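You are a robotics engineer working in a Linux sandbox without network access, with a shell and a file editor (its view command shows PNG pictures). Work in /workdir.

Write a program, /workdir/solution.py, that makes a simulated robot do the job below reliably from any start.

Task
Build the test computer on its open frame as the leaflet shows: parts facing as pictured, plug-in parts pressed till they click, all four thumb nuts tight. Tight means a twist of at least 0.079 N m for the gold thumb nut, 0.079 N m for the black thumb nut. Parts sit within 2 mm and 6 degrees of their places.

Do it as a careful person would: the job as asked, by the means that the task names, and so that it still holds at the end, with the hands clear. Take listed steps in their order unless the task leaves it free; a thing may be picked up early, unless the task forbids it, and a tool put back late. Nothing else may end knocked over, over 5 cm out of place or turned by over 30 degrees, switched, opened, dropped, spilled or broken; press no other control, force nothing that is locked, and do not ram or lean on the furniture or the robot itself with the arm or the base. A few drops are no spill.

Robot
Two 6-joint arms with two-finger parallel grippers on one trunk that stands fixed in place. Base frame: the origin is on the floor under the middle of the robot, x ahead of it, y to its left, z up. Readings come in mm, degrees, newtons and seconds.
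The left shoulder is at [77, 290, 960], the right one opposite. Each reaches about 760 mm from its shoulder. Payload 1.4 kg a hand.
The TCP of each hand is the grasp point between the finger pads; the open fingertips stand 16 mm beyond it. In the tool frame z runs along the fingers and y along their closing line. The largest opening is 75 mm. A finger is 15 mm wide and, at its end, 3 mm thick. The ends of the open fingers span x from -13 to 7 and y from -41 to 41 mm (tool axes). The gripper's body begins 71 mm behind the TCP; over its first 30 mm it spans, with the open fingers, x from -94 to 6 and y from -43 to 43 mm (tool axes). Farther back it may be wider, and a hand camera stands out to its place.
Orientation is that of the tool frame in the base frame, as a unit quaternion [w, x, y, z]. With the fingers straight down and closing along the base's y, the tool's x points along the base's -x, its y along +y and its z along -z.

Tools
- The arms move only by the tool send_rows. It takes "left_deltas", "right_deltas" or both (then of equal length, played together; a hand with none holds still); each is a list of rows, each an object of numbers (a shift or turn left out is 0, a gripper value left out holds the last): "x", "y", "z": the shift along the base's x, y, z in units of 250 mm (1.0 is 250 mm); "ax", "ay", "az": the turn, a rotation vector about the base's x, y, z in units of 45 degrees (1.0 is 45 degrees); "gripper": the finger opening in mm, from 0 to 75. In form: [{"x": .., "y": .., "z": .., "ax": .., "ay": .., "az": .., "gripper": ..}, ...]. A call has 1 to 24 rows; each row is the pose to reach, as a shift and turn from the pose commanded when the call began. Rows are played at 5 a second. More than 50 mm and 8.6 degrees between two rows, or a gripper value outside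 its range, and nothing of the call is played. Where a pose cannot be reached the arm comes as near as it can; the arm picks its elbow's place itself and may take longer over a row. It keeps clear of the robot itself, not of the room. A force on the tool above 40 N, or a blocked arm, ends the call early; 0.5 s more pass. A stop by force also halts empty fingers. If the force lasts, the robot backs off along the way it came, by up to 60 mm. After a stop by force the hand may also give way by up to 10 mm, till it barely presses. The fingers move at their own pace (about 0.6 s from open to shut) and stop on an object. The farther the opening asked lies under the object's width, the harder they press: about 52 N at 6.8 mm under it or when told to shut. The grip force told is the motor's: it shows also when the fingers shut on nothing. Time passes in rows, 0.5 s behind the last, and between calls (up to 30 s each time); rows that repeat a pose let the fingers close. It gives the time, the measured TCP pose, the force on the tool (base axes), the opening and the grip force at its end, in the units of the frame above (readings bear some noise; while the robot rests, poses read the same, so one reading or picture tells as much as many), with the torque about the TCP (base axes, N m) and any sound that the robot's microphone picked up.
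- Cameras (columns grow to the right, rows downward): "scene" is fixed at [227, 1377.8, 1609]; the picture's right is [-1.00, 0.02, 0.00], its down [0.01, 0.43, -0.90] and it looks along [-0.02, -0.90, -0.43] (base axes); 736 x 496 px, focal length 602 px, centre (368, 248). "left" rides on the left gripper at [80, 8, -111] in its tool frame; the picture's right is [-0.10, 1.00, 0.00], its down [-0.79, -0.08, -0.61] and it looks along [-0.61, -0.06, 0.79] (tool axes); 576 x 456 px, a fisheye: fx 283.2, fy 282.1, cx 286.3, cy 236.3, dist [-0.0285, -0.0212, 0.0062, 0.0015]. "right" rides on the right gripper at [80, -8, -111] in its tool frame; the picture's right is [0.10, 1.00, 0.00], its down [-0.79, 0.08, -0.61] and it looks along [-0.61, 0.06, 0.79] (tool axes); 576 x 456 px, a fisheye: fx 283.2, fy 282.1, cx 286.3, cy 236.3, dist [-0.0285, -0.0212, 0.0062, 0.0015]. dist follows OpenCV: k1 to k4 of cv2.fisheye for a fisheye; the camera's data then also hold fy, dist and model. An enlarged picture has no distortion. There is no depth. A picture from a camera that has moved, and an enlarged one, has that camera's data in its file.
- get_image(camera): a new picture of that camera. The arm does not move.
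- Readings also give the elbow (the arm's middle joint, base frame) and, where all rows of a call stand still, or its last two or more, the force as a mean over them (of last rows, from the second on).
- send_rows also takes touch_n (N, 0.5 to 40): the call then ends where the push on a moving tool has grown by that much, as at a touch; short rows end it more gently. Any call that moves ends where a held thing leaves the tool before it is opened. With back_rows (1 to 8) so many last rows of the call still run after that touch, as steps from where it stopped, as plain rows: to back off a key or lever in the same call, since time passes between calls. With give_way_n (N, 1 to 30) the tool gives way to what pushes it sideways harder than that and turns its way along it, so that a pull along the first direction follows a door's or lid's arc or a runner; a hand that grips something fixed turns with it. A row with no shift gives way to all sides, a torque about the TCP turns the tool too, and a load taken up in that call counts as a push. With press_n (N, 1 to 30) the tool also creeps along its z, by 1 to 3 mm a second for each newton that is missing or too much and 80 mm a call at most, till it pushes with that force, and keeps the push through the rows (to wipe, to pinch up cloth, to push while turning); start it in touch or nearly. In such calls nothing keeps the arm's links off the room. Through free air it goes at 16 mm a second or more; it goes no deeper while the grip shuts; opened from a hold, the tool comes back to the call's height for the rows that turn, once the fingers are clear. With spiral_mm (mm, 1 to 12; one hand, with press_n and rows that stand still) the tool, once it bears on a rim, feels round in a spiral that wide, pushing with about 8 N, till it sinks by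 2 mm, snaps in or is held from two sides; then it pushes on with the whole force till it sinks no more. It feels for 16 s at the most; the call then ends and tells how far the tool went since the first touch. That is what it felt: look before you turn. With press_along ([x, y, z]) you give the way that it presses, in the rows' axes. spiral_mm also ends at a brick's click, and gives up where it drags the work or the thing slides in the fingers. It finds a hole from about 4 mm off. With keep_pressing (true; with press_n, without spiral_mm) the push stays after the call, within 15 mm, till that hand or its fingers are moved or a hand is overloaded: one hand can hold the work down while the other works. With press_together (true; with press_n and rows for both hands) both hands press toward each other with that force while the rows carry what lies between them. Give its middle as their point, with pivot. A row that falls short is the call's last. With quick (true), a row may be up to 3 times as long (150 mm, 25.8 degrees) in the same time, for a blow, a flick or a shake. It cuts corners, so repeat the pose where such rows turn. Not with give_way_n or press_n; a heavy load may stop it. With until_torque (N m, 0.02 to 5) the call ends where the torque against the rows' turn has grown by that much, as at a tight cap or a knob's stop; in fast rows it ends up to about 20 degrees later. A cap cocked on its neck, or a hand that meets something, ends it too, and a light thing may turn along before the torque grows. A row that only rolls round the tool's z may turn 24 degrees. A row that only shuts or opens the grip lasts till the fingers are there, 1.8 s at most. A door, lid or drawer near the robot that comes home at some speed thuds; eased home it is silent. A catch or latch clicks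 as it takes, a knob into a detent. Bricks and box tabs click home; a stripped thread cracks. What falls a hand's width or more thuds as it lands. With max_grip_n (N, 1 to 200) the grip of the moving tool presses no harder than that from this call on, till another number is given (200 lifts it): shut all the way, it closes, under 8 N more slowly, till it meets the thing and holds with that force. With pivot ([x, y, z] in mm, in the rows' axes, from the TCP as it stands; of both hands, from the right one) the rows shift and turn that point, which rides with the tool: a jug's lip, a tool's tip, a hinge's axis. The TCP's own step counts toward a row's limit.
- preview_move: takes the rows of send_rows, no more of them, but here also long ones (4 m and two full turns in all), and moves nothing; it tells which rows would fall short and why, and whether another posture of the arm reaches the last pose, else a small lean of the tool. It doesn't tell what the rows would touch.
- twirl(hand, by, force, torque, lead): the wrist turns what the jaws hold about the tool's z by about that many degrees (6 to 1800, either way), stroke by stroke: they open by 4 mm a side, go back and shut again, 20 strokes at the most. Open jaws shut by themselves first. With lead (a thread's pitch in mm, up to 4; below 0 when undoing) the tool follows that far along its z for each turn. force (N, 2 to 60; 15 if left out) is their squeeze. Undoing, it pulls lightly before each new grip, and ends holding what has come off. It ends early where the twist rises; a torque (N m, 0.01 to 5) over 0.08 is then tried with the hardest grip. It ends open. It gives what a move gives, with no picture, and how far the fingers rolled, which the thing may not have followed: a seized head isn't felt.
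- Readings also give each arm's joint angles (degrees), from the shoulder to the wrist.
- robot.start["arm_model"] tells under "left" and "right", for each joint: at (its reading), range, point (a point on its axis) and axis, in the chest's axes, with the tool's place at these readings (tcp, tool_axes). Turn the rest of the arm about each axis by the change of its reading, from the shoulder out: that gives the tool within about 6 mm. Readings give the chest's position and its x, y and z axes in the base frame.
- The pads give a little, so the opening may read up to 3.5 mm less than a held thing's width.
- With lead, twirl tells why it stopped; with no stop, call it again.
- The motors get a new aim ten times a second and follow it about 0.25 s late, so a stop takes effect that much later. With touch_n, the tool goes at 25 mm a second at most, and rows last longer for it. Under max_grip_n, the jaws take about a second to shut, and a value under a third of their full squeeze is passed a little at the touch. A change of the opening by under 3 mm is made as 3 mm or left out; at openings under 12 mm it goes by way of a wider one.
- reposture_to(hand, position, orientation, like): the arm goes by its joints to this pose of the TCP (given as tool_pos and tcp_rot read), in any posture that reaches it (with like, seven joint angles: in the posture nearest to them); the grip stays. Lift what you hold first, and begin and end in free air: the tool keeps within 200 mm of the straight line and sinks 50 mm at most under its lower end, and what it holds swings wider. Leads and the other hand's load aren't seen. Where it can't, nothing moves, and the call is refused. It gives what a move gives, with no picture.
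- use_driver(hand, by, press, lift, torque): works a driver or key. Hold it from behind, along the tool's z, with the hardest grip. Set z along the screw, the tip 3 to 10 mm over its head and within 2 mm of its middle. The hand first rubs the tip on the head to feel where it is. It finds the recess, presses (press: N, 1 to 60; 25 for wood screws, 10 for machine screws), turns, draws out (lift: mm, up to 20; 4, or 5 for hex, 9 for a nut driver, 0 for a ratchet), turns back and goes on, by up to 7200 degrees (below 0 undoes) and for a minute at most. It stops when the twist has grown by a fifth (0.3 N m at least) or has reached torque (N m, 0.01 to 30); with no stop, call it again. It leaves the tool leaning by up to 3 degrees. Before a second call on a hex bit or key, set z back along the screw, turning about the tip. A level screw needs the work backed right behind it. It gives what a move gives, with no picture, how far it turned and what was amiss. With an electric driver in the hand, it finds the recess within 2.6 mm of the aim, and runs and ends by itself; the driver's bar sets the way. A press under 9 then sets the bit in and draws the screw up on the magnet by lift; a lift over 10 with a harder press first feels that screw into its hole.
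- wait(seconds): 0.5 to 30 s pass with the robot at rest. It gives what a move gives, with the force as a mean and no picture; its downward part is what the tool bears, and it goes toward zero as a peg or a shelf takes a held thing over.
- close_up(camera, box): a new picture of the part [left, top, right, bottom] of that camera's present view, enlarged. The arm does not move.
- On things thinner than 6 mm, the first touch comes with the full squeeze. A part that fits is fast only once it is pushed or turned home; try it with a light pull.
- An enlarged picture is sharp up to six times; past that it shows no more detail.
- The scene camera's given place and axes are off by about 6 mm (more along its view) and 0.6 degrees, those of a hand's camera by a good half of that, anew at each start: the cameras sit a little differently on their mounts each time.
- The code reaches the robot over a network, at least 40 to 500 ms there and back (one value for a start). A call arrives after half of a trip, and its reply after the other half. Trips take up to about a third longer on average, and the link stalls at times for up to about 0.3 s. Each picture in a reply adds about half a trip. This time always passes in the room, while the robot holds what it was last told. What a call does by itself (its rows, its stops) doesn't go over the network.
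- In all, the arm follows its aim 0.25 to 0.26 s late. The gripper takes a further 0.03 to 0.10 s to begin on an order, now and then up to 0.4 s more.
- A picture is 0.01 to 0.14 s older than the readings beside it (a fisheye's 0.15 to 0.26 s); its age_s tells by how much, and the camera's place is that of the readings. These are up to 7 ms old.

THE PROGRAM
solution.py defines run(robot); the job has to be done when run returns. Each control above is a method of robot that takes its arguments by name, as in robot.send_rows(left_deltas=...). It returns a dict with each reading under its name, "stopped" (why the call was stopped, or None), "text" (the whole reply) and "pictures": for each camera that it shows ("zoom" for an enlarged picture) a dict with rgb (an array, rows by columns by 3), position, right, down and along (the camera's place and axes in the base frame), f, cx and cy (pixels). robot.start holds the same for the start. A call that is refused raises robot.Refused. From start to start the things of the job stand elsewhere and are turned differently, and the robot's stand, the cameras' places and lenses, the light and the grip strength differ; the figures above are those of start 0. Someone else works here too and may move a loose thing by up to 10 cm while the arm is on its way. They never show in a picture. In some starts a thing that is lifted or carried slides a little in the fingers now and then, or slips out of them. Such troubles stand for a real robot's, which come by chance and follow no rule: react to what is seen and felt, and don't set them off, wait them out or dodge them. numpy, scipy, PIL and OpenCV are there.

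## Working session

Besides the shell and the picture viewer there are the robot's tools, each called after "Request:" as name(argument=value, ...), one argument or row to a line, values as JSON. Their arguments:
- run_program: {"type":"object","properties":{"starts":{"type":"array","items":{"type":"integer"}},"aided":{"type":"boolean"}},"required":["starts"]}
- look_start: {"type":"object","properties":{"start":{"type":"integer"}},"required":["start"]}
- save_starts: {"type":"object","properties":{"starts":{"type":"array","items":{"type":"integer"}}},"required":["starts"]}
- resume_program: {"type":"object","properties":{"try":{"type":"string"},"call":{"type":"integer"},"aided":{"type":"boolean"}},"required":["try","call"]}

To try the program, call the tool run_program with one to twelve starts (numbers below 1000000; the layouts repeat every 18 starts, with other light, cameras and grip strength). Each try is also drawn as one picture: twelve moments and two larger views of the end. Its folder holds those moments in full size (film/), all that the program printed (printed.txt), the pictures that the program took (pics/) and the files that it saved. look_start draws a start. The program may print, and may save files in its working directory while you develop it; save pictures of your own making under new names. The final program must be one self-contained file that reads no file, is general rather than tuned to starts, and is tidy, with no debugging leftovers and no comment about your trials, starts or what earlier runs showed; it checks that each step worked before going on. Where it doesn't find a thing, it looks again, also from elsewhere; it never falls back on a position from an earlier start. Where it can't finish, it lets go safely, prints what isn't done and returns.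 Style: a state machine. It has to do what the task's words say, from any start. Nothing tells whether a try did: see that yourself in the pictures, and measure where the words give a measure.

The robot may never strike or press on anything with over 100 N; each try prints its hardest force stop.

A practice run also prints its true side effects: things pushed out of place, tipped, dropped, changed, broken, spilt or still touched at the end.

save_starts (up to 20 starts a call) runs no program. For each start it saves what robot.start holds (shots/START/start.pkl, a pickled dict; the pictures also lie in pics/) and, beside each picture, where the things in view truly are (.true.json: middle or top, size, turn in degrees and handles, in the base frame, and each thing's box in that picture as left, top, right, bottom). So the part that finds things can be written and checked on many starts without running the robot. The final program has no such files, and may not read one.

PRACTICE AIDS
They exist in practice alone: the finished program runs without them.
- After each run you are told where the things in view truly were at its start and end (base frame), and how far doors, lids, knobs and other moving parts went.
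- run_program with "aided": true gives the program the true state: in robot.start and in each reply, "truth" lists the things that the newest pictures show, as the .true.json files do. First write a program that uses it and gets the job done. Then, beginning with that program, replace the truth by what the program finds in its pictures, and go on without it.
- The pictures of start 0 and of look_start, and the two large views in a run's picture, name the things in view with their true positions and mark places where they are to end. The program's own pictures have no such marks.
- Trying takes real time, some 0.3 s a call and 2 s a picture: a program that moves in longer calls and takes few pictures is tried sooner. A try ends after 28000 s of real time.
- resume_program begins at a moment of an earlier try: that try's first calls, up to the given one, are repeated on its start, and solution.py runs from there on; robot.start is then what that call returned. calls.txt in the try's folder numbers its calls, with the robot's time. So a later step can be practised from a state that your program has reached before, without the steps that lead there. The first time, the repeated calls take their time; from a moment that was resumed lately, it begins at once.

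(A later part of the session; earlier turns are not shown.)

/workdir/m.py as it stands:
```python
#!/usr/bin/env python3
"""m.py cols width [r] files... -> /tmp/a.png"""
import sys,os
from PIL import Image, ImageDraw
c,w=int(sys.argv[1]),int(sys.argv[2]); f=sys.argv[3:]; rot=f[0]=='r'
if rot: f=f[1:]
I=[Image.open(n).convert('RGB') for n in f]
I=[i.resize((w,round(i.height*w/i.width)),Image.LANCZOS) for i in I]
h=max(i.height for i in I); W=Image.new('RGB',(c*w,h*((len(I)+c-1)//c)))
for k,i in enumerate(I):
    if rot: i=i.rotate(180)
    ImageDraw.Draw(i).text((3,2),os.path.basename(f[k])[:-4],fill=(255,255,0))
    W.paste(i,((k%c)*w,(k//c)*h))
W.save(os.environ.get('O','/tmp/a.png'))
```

```bash
cd /workdir && ls runs/066_start108/pics | grep png | sed -n 80,125p | tr '\n' ' '; ls runs/066_start108/; 
```

```text
174_left.png 178_right.png 179_right.png 182_left.png 186_right.png 187_zoom.png 190_left.png 191_zoom.png 194_left.png 195_zoom.png 196_zoom.png 197_zoom.png 199_left.png 203_right.png 206_zoom.png 210_zoom.png 219_left.png 223_zoom.png 226_zoom.png 230_left.png 233_left.png 241_left.png 248_zoom.png 251_zoom.png 255_left.png 258_left.png 270_left.png 276_zoom.png 279_zoom.png 283_left.png 286_left.png 296_left.png 303_zoom.png 306_zoom.png 310_left.png 312_left.png 321_left.png 327_zoom.png 330_zoom.png 335_left.png 337_left.png 348_left.png 355_zoom.png 358_zoom.png 362_left.png 364_left.png calls.txt
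ck0000.pkl
ck0000.txt
ck0065.pkl
ck0065.txt
ck0076.pkl
ck0076.txt
ck0084.pkl
ck0084.txt
ck0093.pkl
ck0093.txt
ck0100.pkl
ck0100.txt
ck0110.pkl
ck0110.txt
ck0112.pkl
ck0112.txt
ck0116.pkl
ck0116.txt
ck0120.pkl
ck0120.txt
ck0124.pkl
ck0124.txt
ck0126.pkl
ck0126.txt
ck0129.pkl
ck0129.txt
ck0132.pkl
ck0132.txt
ck0135.pkl
ck0135.txt
ck0138.pkl
ck0138.txt
ck0141.pkl
ck0141.txt
ck0144.pkl
ck0144.txt
ck0148.pkl
ck0148.txt
ck0151.pkl
ck0151.txt
ck0155.pkl
ck0155.txt
ck0159.pkl
ck0159.txt
ck0164.pkl
ck0164.txt
ck0166.pkl
ck0166.txt
ck0169.pkl
ck0169.txt
ck0184.pkl
ck0184.txt
ck0192.pkl
ck0192.txt
ck0202.pkl
ck0202.txt
ck0204.pkl
ck0204.txt
ck0207.pkl
ck0207.txt
ck0215.pkl
ck0215.txt
ck0228.pkl
ck0228.txt
ck0230.pkl
ck0230.txt
ck0233.pkl
ck0233.txt
ck0241.pkl
ck0241.txt
ck0253.pkl
ck0253.txt
ck0255.pkl
ck0255.txt
ck0258.pkl
ck0258.txt
ck0266.pkl
ck0266.txt
ck0276.pkl
ck0276.txt
ck0278.pkl
ck0278.txt
ck0281.pkl
ck0281.txt
ck0289.pkl
ck0289.txt
ck0302.pkl
ck0302.txt
ck0304.pkl
ck0304.txt
ck0307.pkl
ck0307.txt
ck0315.pkl
ck0315.txt
ck0325.pkl
ck0325.txt
ck0327.pkl
ck0327.txt
ck0330.pkl
ck0330.txt
ck0338.pkl
ck0338.txt
ck0349.pkl
ck0349.txt
ck0351.pkl
ck0351.txt
film
film.png
m001.jpg
m002.jpg
m003.jpg
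m004.jpg
m005.jpg
m006.jpg
m007.jpg
m008.jpg
m009.jpg
m010.jpg
m011.jpg
m012.jpg
m013.jpg
m014.jpg
m015.jpg
m016.jpg
m017.jpg
m018.jpg
m019.jpg
m020.jpg
m021.jpg
m022.jpg
m023.jpg
m024.jpg
m025.jpg
m026.jpg
m027.jpg
m028.jpg
m029.jpg
m030.jpg
m031.jpg
m032.jpg
m033.jpg
m034.jpg
m035.jpg
m036.jpg
m037.jpg
m038.jpg
m039.jpg
m040.jpg
m041.jpg
m042.jpg
m043.jpg
m044.jpg
m045.jpg
m046.jpg
m047.jpg
m048.jpg
m049.jpg
m050.jpg
m051.jpg
m052.jpg
m053.jpg
m054.jpg
m055.jpg
m056.jpg
m057.jpg
m058.jpg
m059.jpg
m060.jpg
m061.jpg
m062.jpg
m063.jpg
m064.jpg
m065.jpg
m066.jpg
m067.jpg
m068.jpg
m069.jpg
m070.jpg
m071.jpg
m072.jpg
m073.jpg
m074.jpg
m075.jpg
m076.jpg
m077.jpg
m078.jpg
m079.jpg
m080.jpg
m081.jpg
m082.jpg
m083.jpg
m084.jpg
m085.jpg
m086.jpg
m087.jpg
m088.jpg
m089.jpg
m090.jpg
m091.jpg
m092.jpg
m093.jpg
m094.jpg
m095.jpg
m096.jpg
m097.jpg
m098.jpg
m099.jpg
m100.jpg
m101.jpg
pics
printed.txt
solution.py
```

```bash
cd /workdir/runs/066_start108/pics && ../../../m.py 3 660 144_left.png 145_zoom.png 148_left.png 153_left.png 160_left.png 167_left.png
```

```text
(no output)
```

View /tmp/a.png

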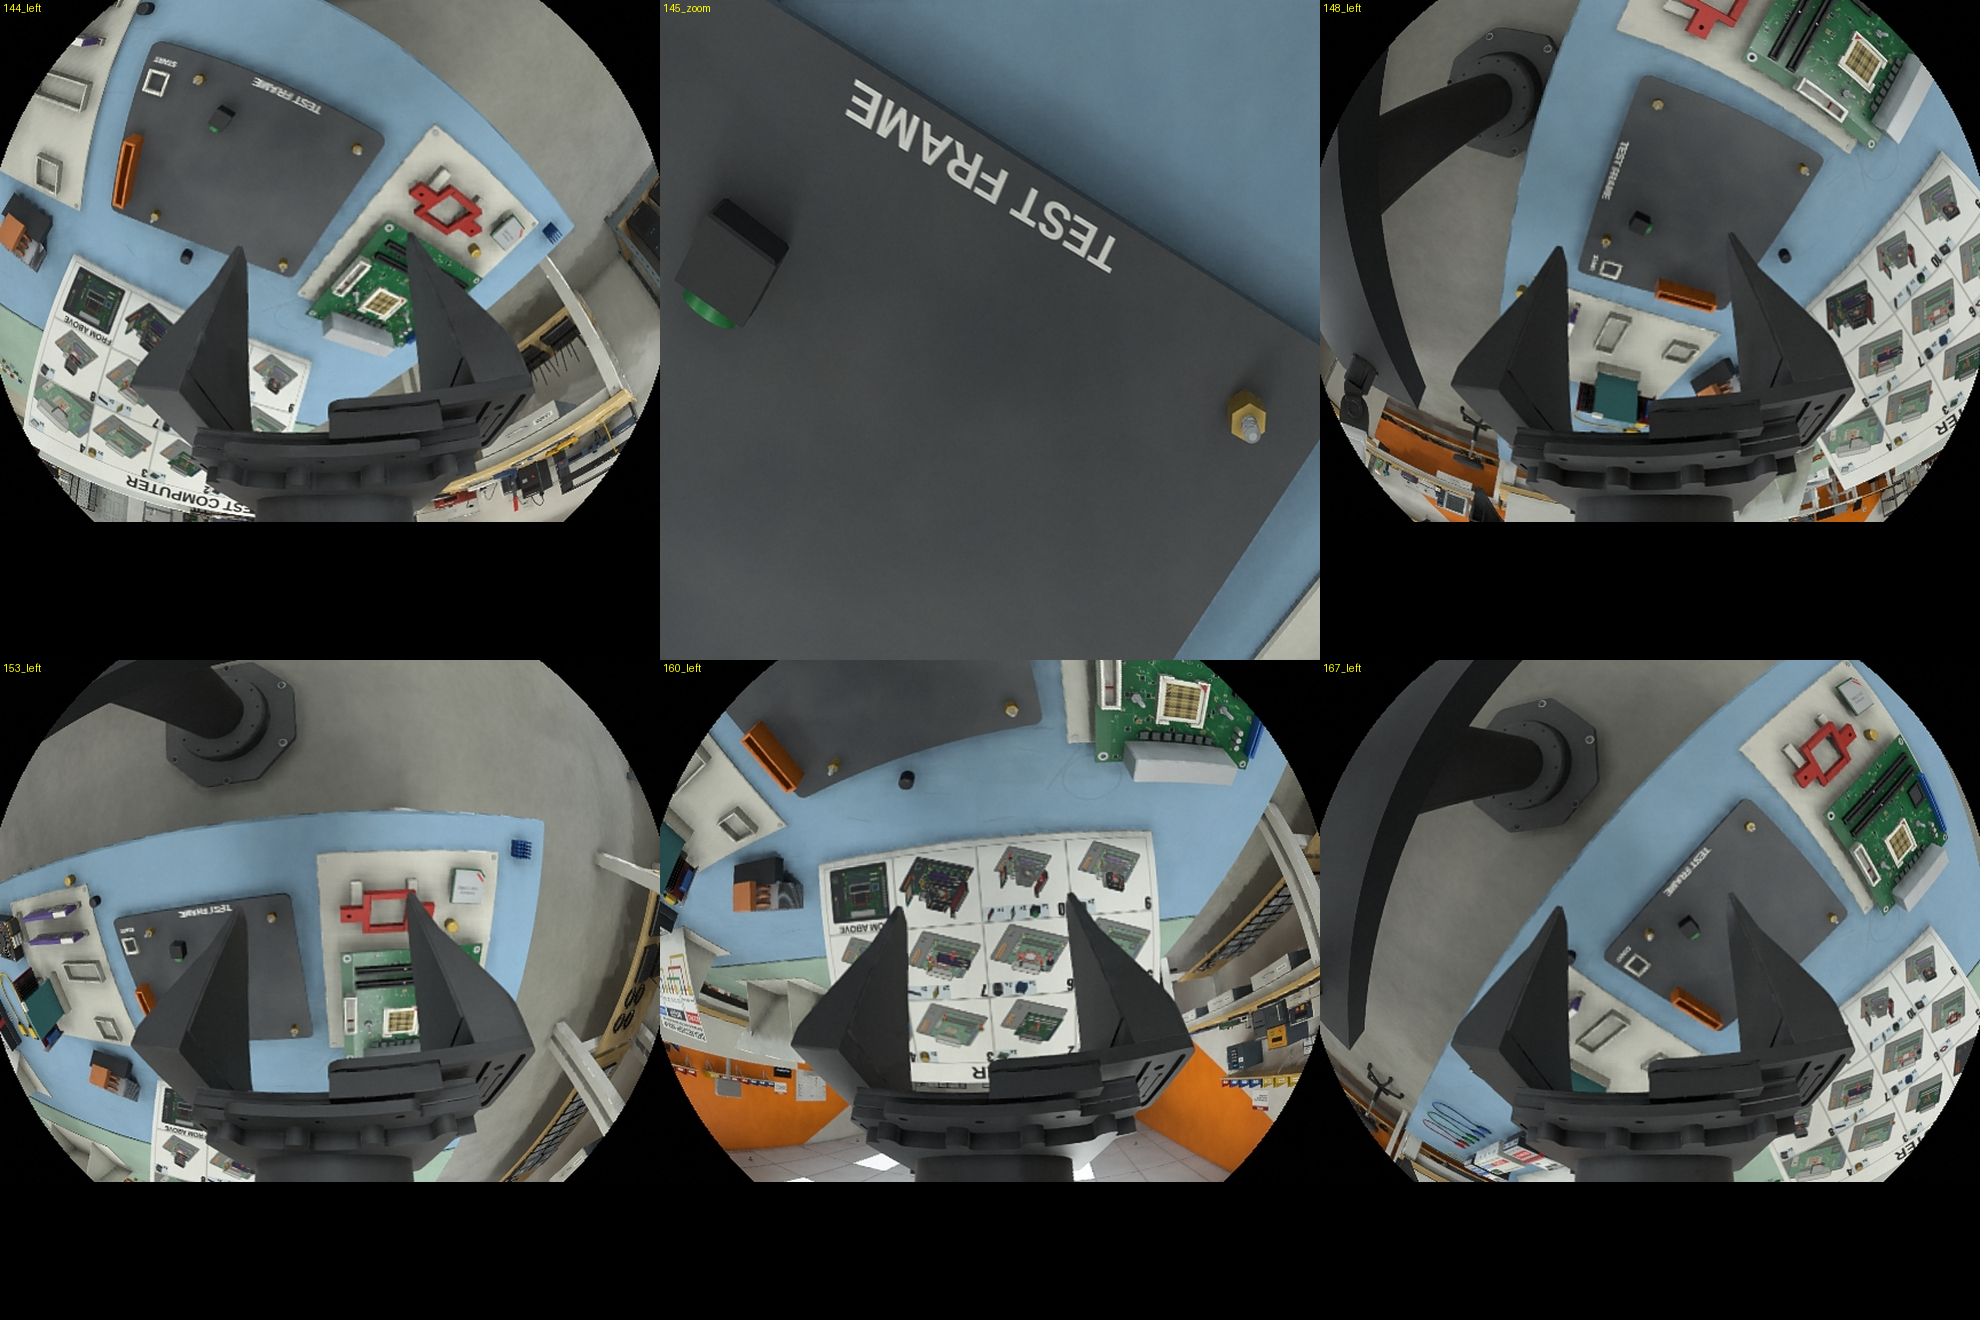

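```bash
cd /workdir && grep -n "^def \|^class " src/c_vision.py; sed -n '/^def shaded/,/^class Match/p' src/c_vision.py | head -150; grep -n "def button_model" -A8 src/d_models.py; grep -n "def frame_model" -A16 src/d_models.py;  grep -n "^BLACK\|^GREEN\|^MAT\|, BLACK.*=" src/*.py | head
```

```text
4:class Solid:
29:def level(outline, z):
33:def oblong(xs, ys, z):
37:def prism(outline, zs, colour, frame=None, sharp=True):
41:def box(xs, ys, zs, colour, frame=None, sharp=True):
45:def span(middle, width):
49:def rod(x, y, diameters, zs, colour, frame=None, sides=16, start=0.0, sharp=True):
56:def wall(xs, ys, zs, colour, inward, bevel=(0.0, 0.0)):
70:def well(x, y, size, zs, thickness, colour, bevel=(0.0, 0.0)):
80:class Shape:
127:def joined(things):
133:def cast(things, origin, rays, favour=0.0):
151:def sample(image, pixels):
160:def tones(rgb):
167:def likeness(seen, expected):
178:class View:
238:def shaded(colour, normal):
242:def points_along(ends, step):
252:class Outline:
343:class Pattern:
379:def aspects(shape):
397:class Evidence:
428:def peaks(scores, offsets):
436:class Match:
def shaded(colour, normal):
    return colour * np.maximum(0.62 + 0.38 * normal[..., 2:], 0.45)


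def points_along(ends, step):
    """Evenly spaced points on a set of edges, with the index of the edge for each."""
    lengths = np.linalg.norm(ends[:, 1] - ends[:, 0], axis=1)
    totals = np.cumsum(lengths)
    marks = np.arange(step / 2, lengths.sum(), step)
    edge = np.minimum(np.searchsorted(totals, marks), len(totals) - 1)
    share = 1 - (totals[edge] - marks) / lengths[edge]
    return ends[edge, 0] + (ends[edge, 1] - ends[edge, 0]) * share[:, None], edge


class Outline:
    """Points on those edges of a shape that a view should show, with the colours on either side."""

    def __init__(self, view, shape, frame, others=(), most=500):
        origin = view.eye[:3, 3]
        facing = shape.normals @ apply(inverse(frame), origin) > shape.offsets
        front = facing[shape.faces]
        ends = shape.edges[np.where(shape.soft, front[:, 0] != front[:, 1], front.any(1))]
        step = np.linalg.norm(ends[:, 1] - ends[:, 0], axis=1).sum() / 1500 + 0.01
        points = apply(frame, points_along(ends, step)[0])
        points = points[view.shows(view.project(points))]
        self.grain = view.grain(np.median(points, axis=0)) if len(points) else 1e3
        local, edge = points_along(ends, max(3.0 * self.grain, step * len(points) / (3 * most)))
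        keep = view.shows(view.project(apply(frame, local)))
        edge, local = edge[keep], local[keep]
        along = unit(ends[edge, 1] - ends[edge, 0])
        points = apply(frame, local)
        reach = np.linalg.norm(points - origin, axis=1)
        across = np.cross(unit(points - origin), along @ frame[:3, :3].T)
        usable = np.linalg.norm(across, axis=1) > 0.2
        across = unit(across)
        sides = np.vstack([points + across * k for k in (-0.03, 0.03, -1.5 * self.grain, 1.5 * self.grain)])
        depth, colour, normal, which = (a.reshape(4, len(points), *a.shape[1:]) for a in
                                        cast([(shape, frame), *others], origin, unit(sides - origin), 3.0))
        usable &= (np.abs(depth[:2].min(0) - reach) < 0.6) & (which[:2] == 0).any(0)
        usable &= ~((which[2:] != 0) & (depth[2:] < reach - 3)).any(0)
        usable &= ~(np.isnan(colour[2:, :, 0]) & (which[2:] == 0)).any(0)
        same = (colour[2] == colour[3]).all(1)
        usable &= ~((colour[0] == colour[1]).all(1) & ((normal[0] * normal[1]).sum(1) > 0.85))
        usable &= ~(same & ((normal[2] * normal[3]).sum(1) > 0.85))
        self.points, self.along, self.across = local[usable], along[usable], across[usable] @ frame[:3, :3]
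        self.before, self.after = shaded(colour[2], normal[2])[usable], shaded(colour[3], normal[3])[usable]
        change = np.nan_to_num(self.after - self.before)
        self.signed = (np.linalg.norm(change, axis=1) > 45) & ~same[usable]
        self.toward = unit(change)
        self.weight = np.where(self.signed, 1.0, np.where(same[usable], 0.35, 0.7))
        self.model_error = np.bincount(edge[usable])[edge[usable]] * (0.2 / self.grain) ** 2
        self.view, self.frame = view, frame

    def in_picture(self):
        """Pixel, direction along the edge and direction across it for each point."""
        points, axes = apply(self.frame, self.points), self.frame[:3, :3]
        pixels = self.view.project(points)
        along = unit(self.view.project(points + 0.1 * self.along @ axes.T) - pixels)
        across = along[:, ::-1] * (1, -1)
        side = self.view.project(points + 0.1 * self.across @ axes.T) - pixels
        return pixels, along, across * np.sign((across * side).sum(1))[:, None]

    def slopes(self, middle):
        """Pixels that each point moves across its edge for a twist about a middle."""
        points = apply(self.frame, self.points)
        pixels, _, across = self.in_picture()
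        slope = np.stack([((self.view.project(points + 0.1 * e) - pixels) * across).sum(1) * 10 for e in np.eye(3)], 1)
        return np.hstack([slope, np.radians(np.cross(points - middle, slope))])

    def strength(self, before, after):
        """How much colours on the two sides of each point look like its edge, from 0 to 1."""
        change = after - before
        size = np.linalg.norm(change, axis=-1)
        size = np.where(self.signed, np.maximum((change * self.toward).sum(-1), 0), size)
        return size / (size + 8.0 + 0.1 * (before + after).mean(-1))

    def profiles(self, offsets, sigma):
        """Edge evidence at the given pixel offsets across each point's edge."""
        pixels, along, across = self.in_picture()
        image = self.view.blurred(sigma)
        pitch = offsets[1] - offsets[0]
        near, far = max(1, round(sigma / pitch)), max(2, round(2.2 * sigma / pitch))
        stretch = offsets[0] + pitch * np.arange(-far, len(offsets) + far)
        spots = pixels + stretch[:, None, None] * across
        line = sum(sample(image, spots + k * sigma * along) for k in (-1.5, 0, 1.5)) / 3
        count = len(offsets)
        score = self.strength(line[far - near:far - near + count], line[far + near:far + near + count])
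        score = score ** 2 * (0.3 + 0.7 * np.sqrt(likeness(line[:count], self.before) *
                                                 likeness(line[2 * far:], self.after)))
        return (score * self.view.shows(spots[far:far + count])).T

    def rate(self, frames, blur):
        """Edge evidence for poses near the outline's own. blur: in millimetres."""
        if len(self.points) < 4:
            return np.zeros(len(frames))
        sigma = min(max(0.8, blur / self.grain), 10.0)
        image = self.view.blurred(sigma)
        across = self.in_picture()[2] * 1.3 * sigma
        pixels = self.view.project(placed(frames, self.points))
        before, after = sample(image, pixels - across), sample(image, pixels + across)
        value = self.strength(before, after) * (0.15 + 0.85 * np.sqrt(
            likeness(before, self.before) * likeness(after, self.after)))
        return value * self.view.shows(pixels) @ self.weight / (self.weight.sum() + 3)


class Pattern:
    """Points on a shape and round it, with the colours that a view should show there."""

    def __init__(self, view, shape, frame, others=(), across=18):
        origin = view.eye[:3, 3]
        pixels = view.project(apply(frame, np.vstack([shape.corners, shape.edges.mean(1)])))
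        margin = 0.1 * np.ptp(pixels, axis=0).max() + 1
        low, high = np.maximum(pixels.min(0) - margin, 0), np.minimum(pixels.max(0) + margin, view.size)
        step = math.sqrt(np.prod(np.maximum(high - low, 1))) / across
        grid = np.stack(np.meshgrid(*(np.arange(a, max(b, a + 1), step) for a, b in zip(low, high))), -1)
        rays = view.rays(grid.reshape(-1, 2))
        depth, colour, normal, which = cast([(shape, frame), *others], origin, rays, 3.0)
        own = which == 0
        near = cv2.dilate(own.reshape(grid.shape[:2]).astype(np.uint8), np.ones((5, 5))).ravel() > 0
        distance = norm(apply(frame, shape.middle) - origin)
        keep = near & ~np.isnan(colour[:, 0]) & view.shows(grid.reshape(-1, 2))
        keep &= own | (depth > distance - shape.radius)
        depth = np.where(own, depth, np.minimum(depth, distance + shape.radius))
        self.points = apply(inverse(frame), origin + rays[keep] * depth[keep, None])
        self.colours, self.own = shaded(colour, normal)[keep], own[keep]
        _, kind, counts = np.unique(np.c_[colour, own][keep], axis=0, return_inverse=True, return_counts=True)
        self.weight = 1 / np.sqrt(counts[kind.ravel()] + 6.0)
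        self.view = view

    def rate(self, frames):
        """Agreement of the colours for poses near the pattern's own, from 0 to 1."""
        if self.own.sum() < 4:
            return np.zeros(len(frames))
        pixels = self.view.project(placed(frames, self.points))
        value = likeness(sample(self.view.blurred(0.7), pixels), self.colours)
        value = np.where(self.view.shows(pixels), value, 0.3)
        inner, outer = self.weight * self.own, self.weight * ~self.own
        return value @ inner / inner.sum() * np.sqrt((value @ outer + 0.3) / (outer.sum() + 0.4))


@functools.lru_cache(maxsize=None)
def aspects(shape):
    """How a shape looks from all round: the directions and, for each, points with their colours, normals and areas."""
    rises, swings = np.linspace(0.994, -0.994, 160), 2.39996 * np.arange(160)
    ways = np.c_[np.sqrt(1 - rises ** 2)[:, None] * np.c_[np.cos(swings), np.sin(swings)], rises]
    corners, grid, looks = shape.corners - shape.middle, (np.indices((20, 20)).reshape(2, -1).T + 0.5) / 20, []
    for way in ways:
        axes = np.linalg.svd(corners - np.outer(corners @ way, way), full_matrices=False)[2][:2]
        low, size, origin = (corners @ axes.T).min(0), np.ptp(corners @ axes.T, axis=0), shape.middle + 2000 * way
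        rays = unit(shape.middle + (low + grid * size) @ axes - origin)
119:def button_model():
120-    foot, body = (-7.2, 7.2), (-8, 8)
121-    return Shape([Solid(oblong(foot, foot, 0), oblong(body, body, 0.8), BLACK), box(body, body, (0.8, 17.1), BLACK),
122-                  rod(0, 0, 12.5, (17.1, 21.1), (46, 108, 60))])
123-
124-
125-def memory_model():
126-    section = [(-3.4, 7), (3.4, 7), (3.4, 31.7), (2.3, 32.8), (-2.3, 32.8), (-3.4, 31.7)]
127-    return Shape([Solid(*(level(section, y)[:, [0, 2, 1]] for y in (-66.3, 66.3)), (94, 72, 140)),
91:def frame_model():
92-    """Origin: on the bench under the middle of the plate."""
93-    arc = np.radians(np.linspace(0, 90, 4))
94-    arc = 8 * np.c_[np.cos(arc), np.sin(arc)]
95-    outline = np.vstack([arc @ rz(90 * k)[:2, :2].T + np.multiply(corner, (92, 112))
96-                         for k, corner in enumerate(((1, 1), (-1, 1), (-1, -1), (1, -1)))])
97-    z = PLATE_TOP
98-    solids = [prism(outline, (4.6, z), (60, 61, 61)), box((-88, 88), (-108, 108), (0, 4.6), None, sharp=False),
99-              *well(35, -101, (76.8, 13.9), (z, z + 22), 3, (170, 94, 44), BEVEL),
100-              box(span(35, 75), span(-101, 12), (z, z + 1), (80, 46, 28)),
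101-              *well(-62, -99, (22.7, 22.7), (z, z + 5.2), 3, WHITE, BEVEL)]
102-    for x, y in STUDS:
103-        solids += threaded_stud(x, y, (z, z + 10, z + 19.3), BRASS, 9.8, 30)
104-    return Shape(solids)
105-
106-
107-def nut_model(knurl, top):
src/d_models.py:31:GREEN, SILVER, WHITE, BLACK = (50, 88, 62), (166, 170, 168), (172, 172, 158), (34, 35, 35)
src/d_models.py:204:MAT, BENCH_TOP = (110, 138, 152), 740.0
src/d_parts.py:108:        "cooler": Kind(cooler_model(), (COPPER, BLACK), 2.5, cooler, centre=(-3, 0, 52)),
src/d_parts.py:114:        "card": Kind(card_model(), ((128, 60, 62), BLACK), 1.5, card, crown=(0, 9.5)),
```

```bash
cd /workdir && sed -n '160,176p;397,427p' src/c_vision.py; sed -n '/def colouring/,$p' src/c_vision.py; cat dev/replay.py; cat dev/t_find.py | head -40
```

```text
def tones(rgb):
    """Brightness and two colour axes that do not change with exposure."""
    logs = np.log(np.maximum(rgb, 0) + 12.0)
    red, green, blue = logs[..., 0], logs[..., 1], logs[..., 2]
    return np.stack([(red + green + blue) / 3, red - blue, green - (red + blue) / 2], -1)


def likeness(seen, expected):
    """How well seen colours agree with expected ones, from 0 to 1; one half where none is expected."""
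    want = tones(np.nan_to_num(expected, nan=100.0))
    miss = tones(seen) - want
    darkness = np.maximum(5.5 * np.exp(-miss[..., 0] - want[..., 0]) - 0.12, 0.0)
    slack = 0.13 + 0.3 * np.hypot(want[..., 1], want[..., 2]) + darkness
    dimming = np.where(miss[..., 0] < 0, 0.62, 0.48)
    value = np.exp(-0.5 * ((miss[..., 0] / dimming) ** 2 + (miss[..., 1] ** 2 + miss[..., 2] ** 2) / slack ** 2))
    return np.where(np.isnan(expected[..., 0]), 0.5, value)

class Evidence:
    """Tells how much better the part of a picture round a point is explained with a shape in it than without."""

    def __init__(self, view, shape, others, point):
        self.view, self.shape, self.point = view, shape, point
        self.step = max(shape.radius / view.grain(point) / 25, 1.0)
        self.low = view.project(point) - 55 * self.step
        grid = self.low + self.step * np.moveaxis(np.indices((111, 111)), 0, -1)
        depth, colour, normal, _ = cast(others, view.eye[:3, 3], view.rays(grid.reshape(-1, 2)))
        expected, self.seen = shaded(colour, normal).reshape(111, 111, 3), sample(view.blurred(0.5 * self.step), grid)
        slack = min(round(1.5 / self.step / view.grain(point)), 3) or 1
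        shifts = itertools.product((-slack, 0, slack), repeat=2)
        self.usual = np.max([likeness(self.seen, np.roll(expected, shift, (0, 1))) for shift in shifts], axis=0)
        self.depth = np.where(view.shows(grid), depth.reshape(111, 111), 0.0)

    def rate(self, frames):
        """For some poses: the gain summed over what shows, and how much shows. Areas are shares of the shape's usual one."""
        ways, points, colours, normals, areas = aspects(self.shape)
        origin, axes = self.view.eye[:3, 3], frames[:, :3, :3]
        sight = origin - placed(frames, self.shape.middle[None])[:, 0]
        own = unit(np.einsum("kij,ki->kj", axes, sight))
        k = (own @ ways.T).argmax(1)
        points = placed(frames, points[k])
        cells = tuple(np.moveaxis(np.clip(np.rint((self.view.project(points) - self.low) / self.step), 0, 110).astype(int), -1, 0))
        reach = np.linalg.norm(points - origin, axis=-1)
        areas = areas[k] * np.maximum(np.einsum("kij,kj->ki", normals[k], own), 0) * (reach < self.depth[cells] + 4.0)
        areas *= (norm(self.point - origin) / reach) ** 2
        value = likeness(self.seen[cells], shaded(colours[k], normals[k] @ axes.swapaxes(1, 2)))
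        return (np.log((value + 0.15) / (self.usual[cells] + 0.15)) * areas).sum(1), areas.sum(1)


    def colouring(self):
        """How well the colours agree at the fitted pose."""
        patterns = [Pattern(view, self.shape, self.frame, self.others) for view in self.views]
        seen = [pattern.own.sum() * 1.0 for pattern in patterns]
        return sum(p.rate(self.frame[None])[0] * n for p, n in zip(patterns, seen)) / (sum(seen) + 1)

    def solve(self):
        """Searches as widely as the covariance asks for, then draws the shape onto the edges."""
        outlines = self.outlines(120)
        if not outlines:
            return self
        self.slopes = np.vstack([outline.slopes(self.middle) * outline.grain for outline in outlines])
        if self.doubt < 0.8:
            return self.refine(3.0 * self.doubt)
        trials = []
        for twist in self.search(outlines, self.slopes, self.doubt):
            trial = copy.copy(self)
            trial.twist = twist
            trials.append(trial.refine(max(1.8, 0.15 * self.doubt)))
        return max(trials, key=lambda trial: trial.support - 0.004 * trial.surprise ** 2)

    def search(self, outlines, slopes, doubt):
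        """Promising twists, by drawing ever closer samples round the best ones."""
        random = np.random.default_rng(0)
        root = np.linalg.cholesky(self.prior)
        sizes, ways = np.linalg.eigh(root.T @ slopes.T @ slopes @ root / len(slopes))
        root, sizes = root @ ways, np.sqrt(np.maximum(sizes, 1e-6))
        across = int(np.clip(self.shape.radius / 8, 18, 50))
        patterns = [Pattern(outline.view, self.shape, self.guess, self.others, across) for outline in outlines]
        best, width = np.zeros((1, 6)), 1.3 * doubt
        finest = max(0.5, min(outline.grain for outline in outlines))
        while True:
            steps = random.normal(size=(400, 6)) * np.minimum(width / sizes, 1.3 / len(best) ** 0.3)
            draws = np.vstack([best, best[random.integers(len(best), size=400)] + steps * random.uniform(0.3, 1, (400, 1))])
            frames = twisted(self.guess, self.middle, draws @ root.T)
            scores = sum(outline.rate(frames, 0.2 * width) for outline in outlines)
            scores += sum(pattern.rate(frames) for pattern in patterns) * min(width / finest / 3, 2.0)
            scores = scores / len(outlines) - 0.002 * (draws ** 2).sum(1)
            order = np.argsort(-scores)
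            best = draws[spaced(draws * sizes, order, 0.35 * width, 8)]
            width *= 0.8 if doubt > 8 else 0.55
            if width < finest:
                close = order[scores[order] > 0.88 * scores.max()]
                return draws[spaced(draws * sizes, close if len(close) else order, 2 * finest, 2)] @ root.T

    def refine(self, reach):
        """Draws the shape onto the edges that lie within a reach in millimetres."""
        prior = np.linalg.inv(self.prior)
        while True:
            outlines = self.outlines(self.most)
            if not outlines:
                self.support, self.count, self.covariance = 0.0, 0, self.prior
                return self
            lines = []
            for outline in outlines:
                wide = max(reach / outline.grain, 3.0)
                offsets = np.linspace(-wide - 1, wide + 1, int(min(4 * wide, 40)) // 2 * 2 + 5)
                scores = outline.profiles(offsets, max(0.8, min(wide / 6, 0.5 / outline.grain)))
                lines.append((outline.slopes(self.middle + self.twist[:3]), *peaks(scores, offsets), outline, wide))
            step = np.zeros(6)
            for narrow in (0.6, 0.6, 0.45, 0.45, 0.3, 0.3, 0.25):
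                information, pull, found, total = prior.copy(), -prior @ self.twist, 0.0, 0.0
                for rows, scores, places, outline, wide in lines:
                    weight, width = outline.weight, max(narrow * wide, 0.9)
                    chance = scores * np.exp(-0.5 * ((places - (rows @ step)[:, None]) / width) ** 2)
                    mass = chance.sum(1)
                    target = (chance * places).sum(1) / (mass + 1e-12)
                    trust = weight * mass / (mass + 0.05)
                    scale = trust / (max(1.0, weight.sum() / 40.0) * (0.7 * width) ** 2 + outline.model_error)
                    information += (rows.T * scale) @ rows
                    pull += rows.T @ (scale * target)
                    found, total = found + trust.sum(), total + weight.sum()
                step = np.linalg.solve(information, pull)
            self.twist = self.twist + step
            self.support, self.count, self.covariance = found / total, int(total), np.linalg.inv(information)
            finest = 3.0 * min(outline.grain for outline in outlines)
            if reach <= finest:
                return self
            reach = max(reach / 2.2, 0.9 * finest)
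# offline pictures of a run: job,arm=at_pictures(run,ck_before,ck_after) ; arm.picture() gives recorded or resampled views
exec(open('/workdir/dev/ck.py').read())
def call_pics(run):
    calls=[int(l.split()[0]) for l in open('/workdir/runs/%s/calls.txt'%run) if 'get_image' in l or 'close_up' in l]
    return dict(zip(calls,[n for n in pics(run) if not n.startswith('000')]))
def cks(run): return [(int(l.split()[2]),*l.split(' t=')[0].split(None,4)[3:]) for l in open('/workdir/runs/%s/printed.txt'%run) if l.startswith('== checkpoint')]
class Fake:
    def __init__(s,side,P): s.side=side; s.P=P
    def get_image(s,camera): return dict(pictures={camera:s.P[0]})
    def close_up(s,camera,box):
        w=View(s.P[0]); w.eye=pose(); l,t,r,b=box
        rays=w.rays(np.array([(l,t),(r,t),(l,b),(r,b),((l+r)/2,t),((l+r)/2,b),(l,(t+b)/2),(r,(t+b)/2)])); fl=rays[:,:2]/np.maximum(rays[:,2:],.2)
        lo,hi=fl.min(0),fl.max(0); f=576/(hi-lo).max(); c=288-f*(lo+hi)/2
        d={k:s.P[0][k] for k in('position','right','down','along')}; d.update(f=f,cx=c[0],cy=c[1],rgb=np.zeros((576,576,3),np.uint8))
        v=View(d); v.eye=pose(); R=v.rays(np.stack(np.meshgrid(np.arange(576),np.arange(576)),-1))
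        for p in sorted(s.P,key=lambda p:p['f']):
            u=View(p); u.eye=pose(); px=u.project(R*500); ok=u.shows(px,0.)|(p is s.P[0]); d['rgb'][ok]=sample(p['rgb'],px)[ok]
        return dict(pictures=dict(zoom=d))
def at_pictures(run,a,b):
    names=[n for c,n in call_pics(run).items() if a<c<=b]; side=[n.split('_')[1] for n in names if 'zoom' not in n][0]
    names=names[[k for k,n in enumerate(names) if 'zoom' not in n][0]:]
    job,old=ck(run,b),ck(run,a); arm=job.arms[side=='right']
    for t,o in zip(job.scene.things,old.scene.things):
        if o.local is None: t.local,t.hand,t.last=None,None,o.last
    arm.robot=Fake(side,[loadpic(run,n) for n in names]); return job,arm
exec(open('/workdir/dev/replay.py').read())
import time,io,contextlib
def steps(run,lo,hi):
    c=cks(run); ns=sorted({x[0] for x in c})
    return [(run,n,ns[ns.index(n)+1]) for n in sorted({x[0] for x in c if x[1]=='search'}) if lo<=n<hi and n!=ns[-1]]
GR=[('050_start25',587,597,'power module'),('050_start28',234,237,'mainboard'),('050_start28',273,277,'gold nut'),('050_start28',409,465,'processor'),('050_start28',478,484,'processor'),
('050_start28',553,563,'contact frame'),('050_start28',575,590,'contact frame'),('050_start28',639,677,'heat sink'),('050_start28',692,728,'heat sink'),('050_start28',856,861,'black nut'),
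('050_start28',889,893,'power module'),('050_start28',979,1001,'memory'),('050_start28',1077,1083,'cooler'),('050_start28',1164,1168,'fan'),('050_start28',1246,1253,'button'),('050_start28',1306,1319,'drive'),
('050_start28',1493,1504,'card'),('049_start23',328,345,'processor'),('049_start23',816,824,'power module'),('045_start22',579,589,'fan'),('050_start25',604,625,'power module'),('050_start25',784,794,'power module')]
CASES=[(*s,g[3]) for g in GR for s in steps(*g[:3])]
LOG=[]; _tr=trace
def trace(what,*a):
    if what=='guess': LOG.append('g%.2f'%a[1])
    elif what=='   cand': LOG.append('[%s e%.2f a%.2f >%.2f]'%(' '.join('%.2f/%d'%x for x in sorted(a[0])[::-1][:5]),*a[1:]))
    elif what=='identify':
        TR['quiet']=True; _tr(what,*a); LOG.append('#%d %s'%(TR['n'],'OK' if a[2] else 'no'))
def case(k,run,a,b,name):
    job,arm=at_pictures(run,a,b); S=job.scene; TR['n']=k*10
    for t in S.things:
        if t.local is None and t.name==name:
            view=S.picture(arm); t0=time.time(); ex=S.ground(view); LOG.clear()
            for mark,px in S.clues(view,t,ex):
                LOG.append('|')
                if S.identify(arm,view,t,mark,px): break
            print(k,run[:3],a,name,' '.join(LOG),'->',None if t.local is None else (t.middle.round().tolist(),round(lean(t.pose))),'%.1fs'%(time.time()-t0),flush=True)
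if __name__=='__main__':
    ks=range(int(sys.argv[2]),len(CASES),2) if sys.argv[1]=='all' else map(int,sys.argv[1:])
    for k in ks:
        try: case(k,*CASES[k])
        except Exception as e: print(k,CASES[k],'ERR',repr(e)[:100])
```

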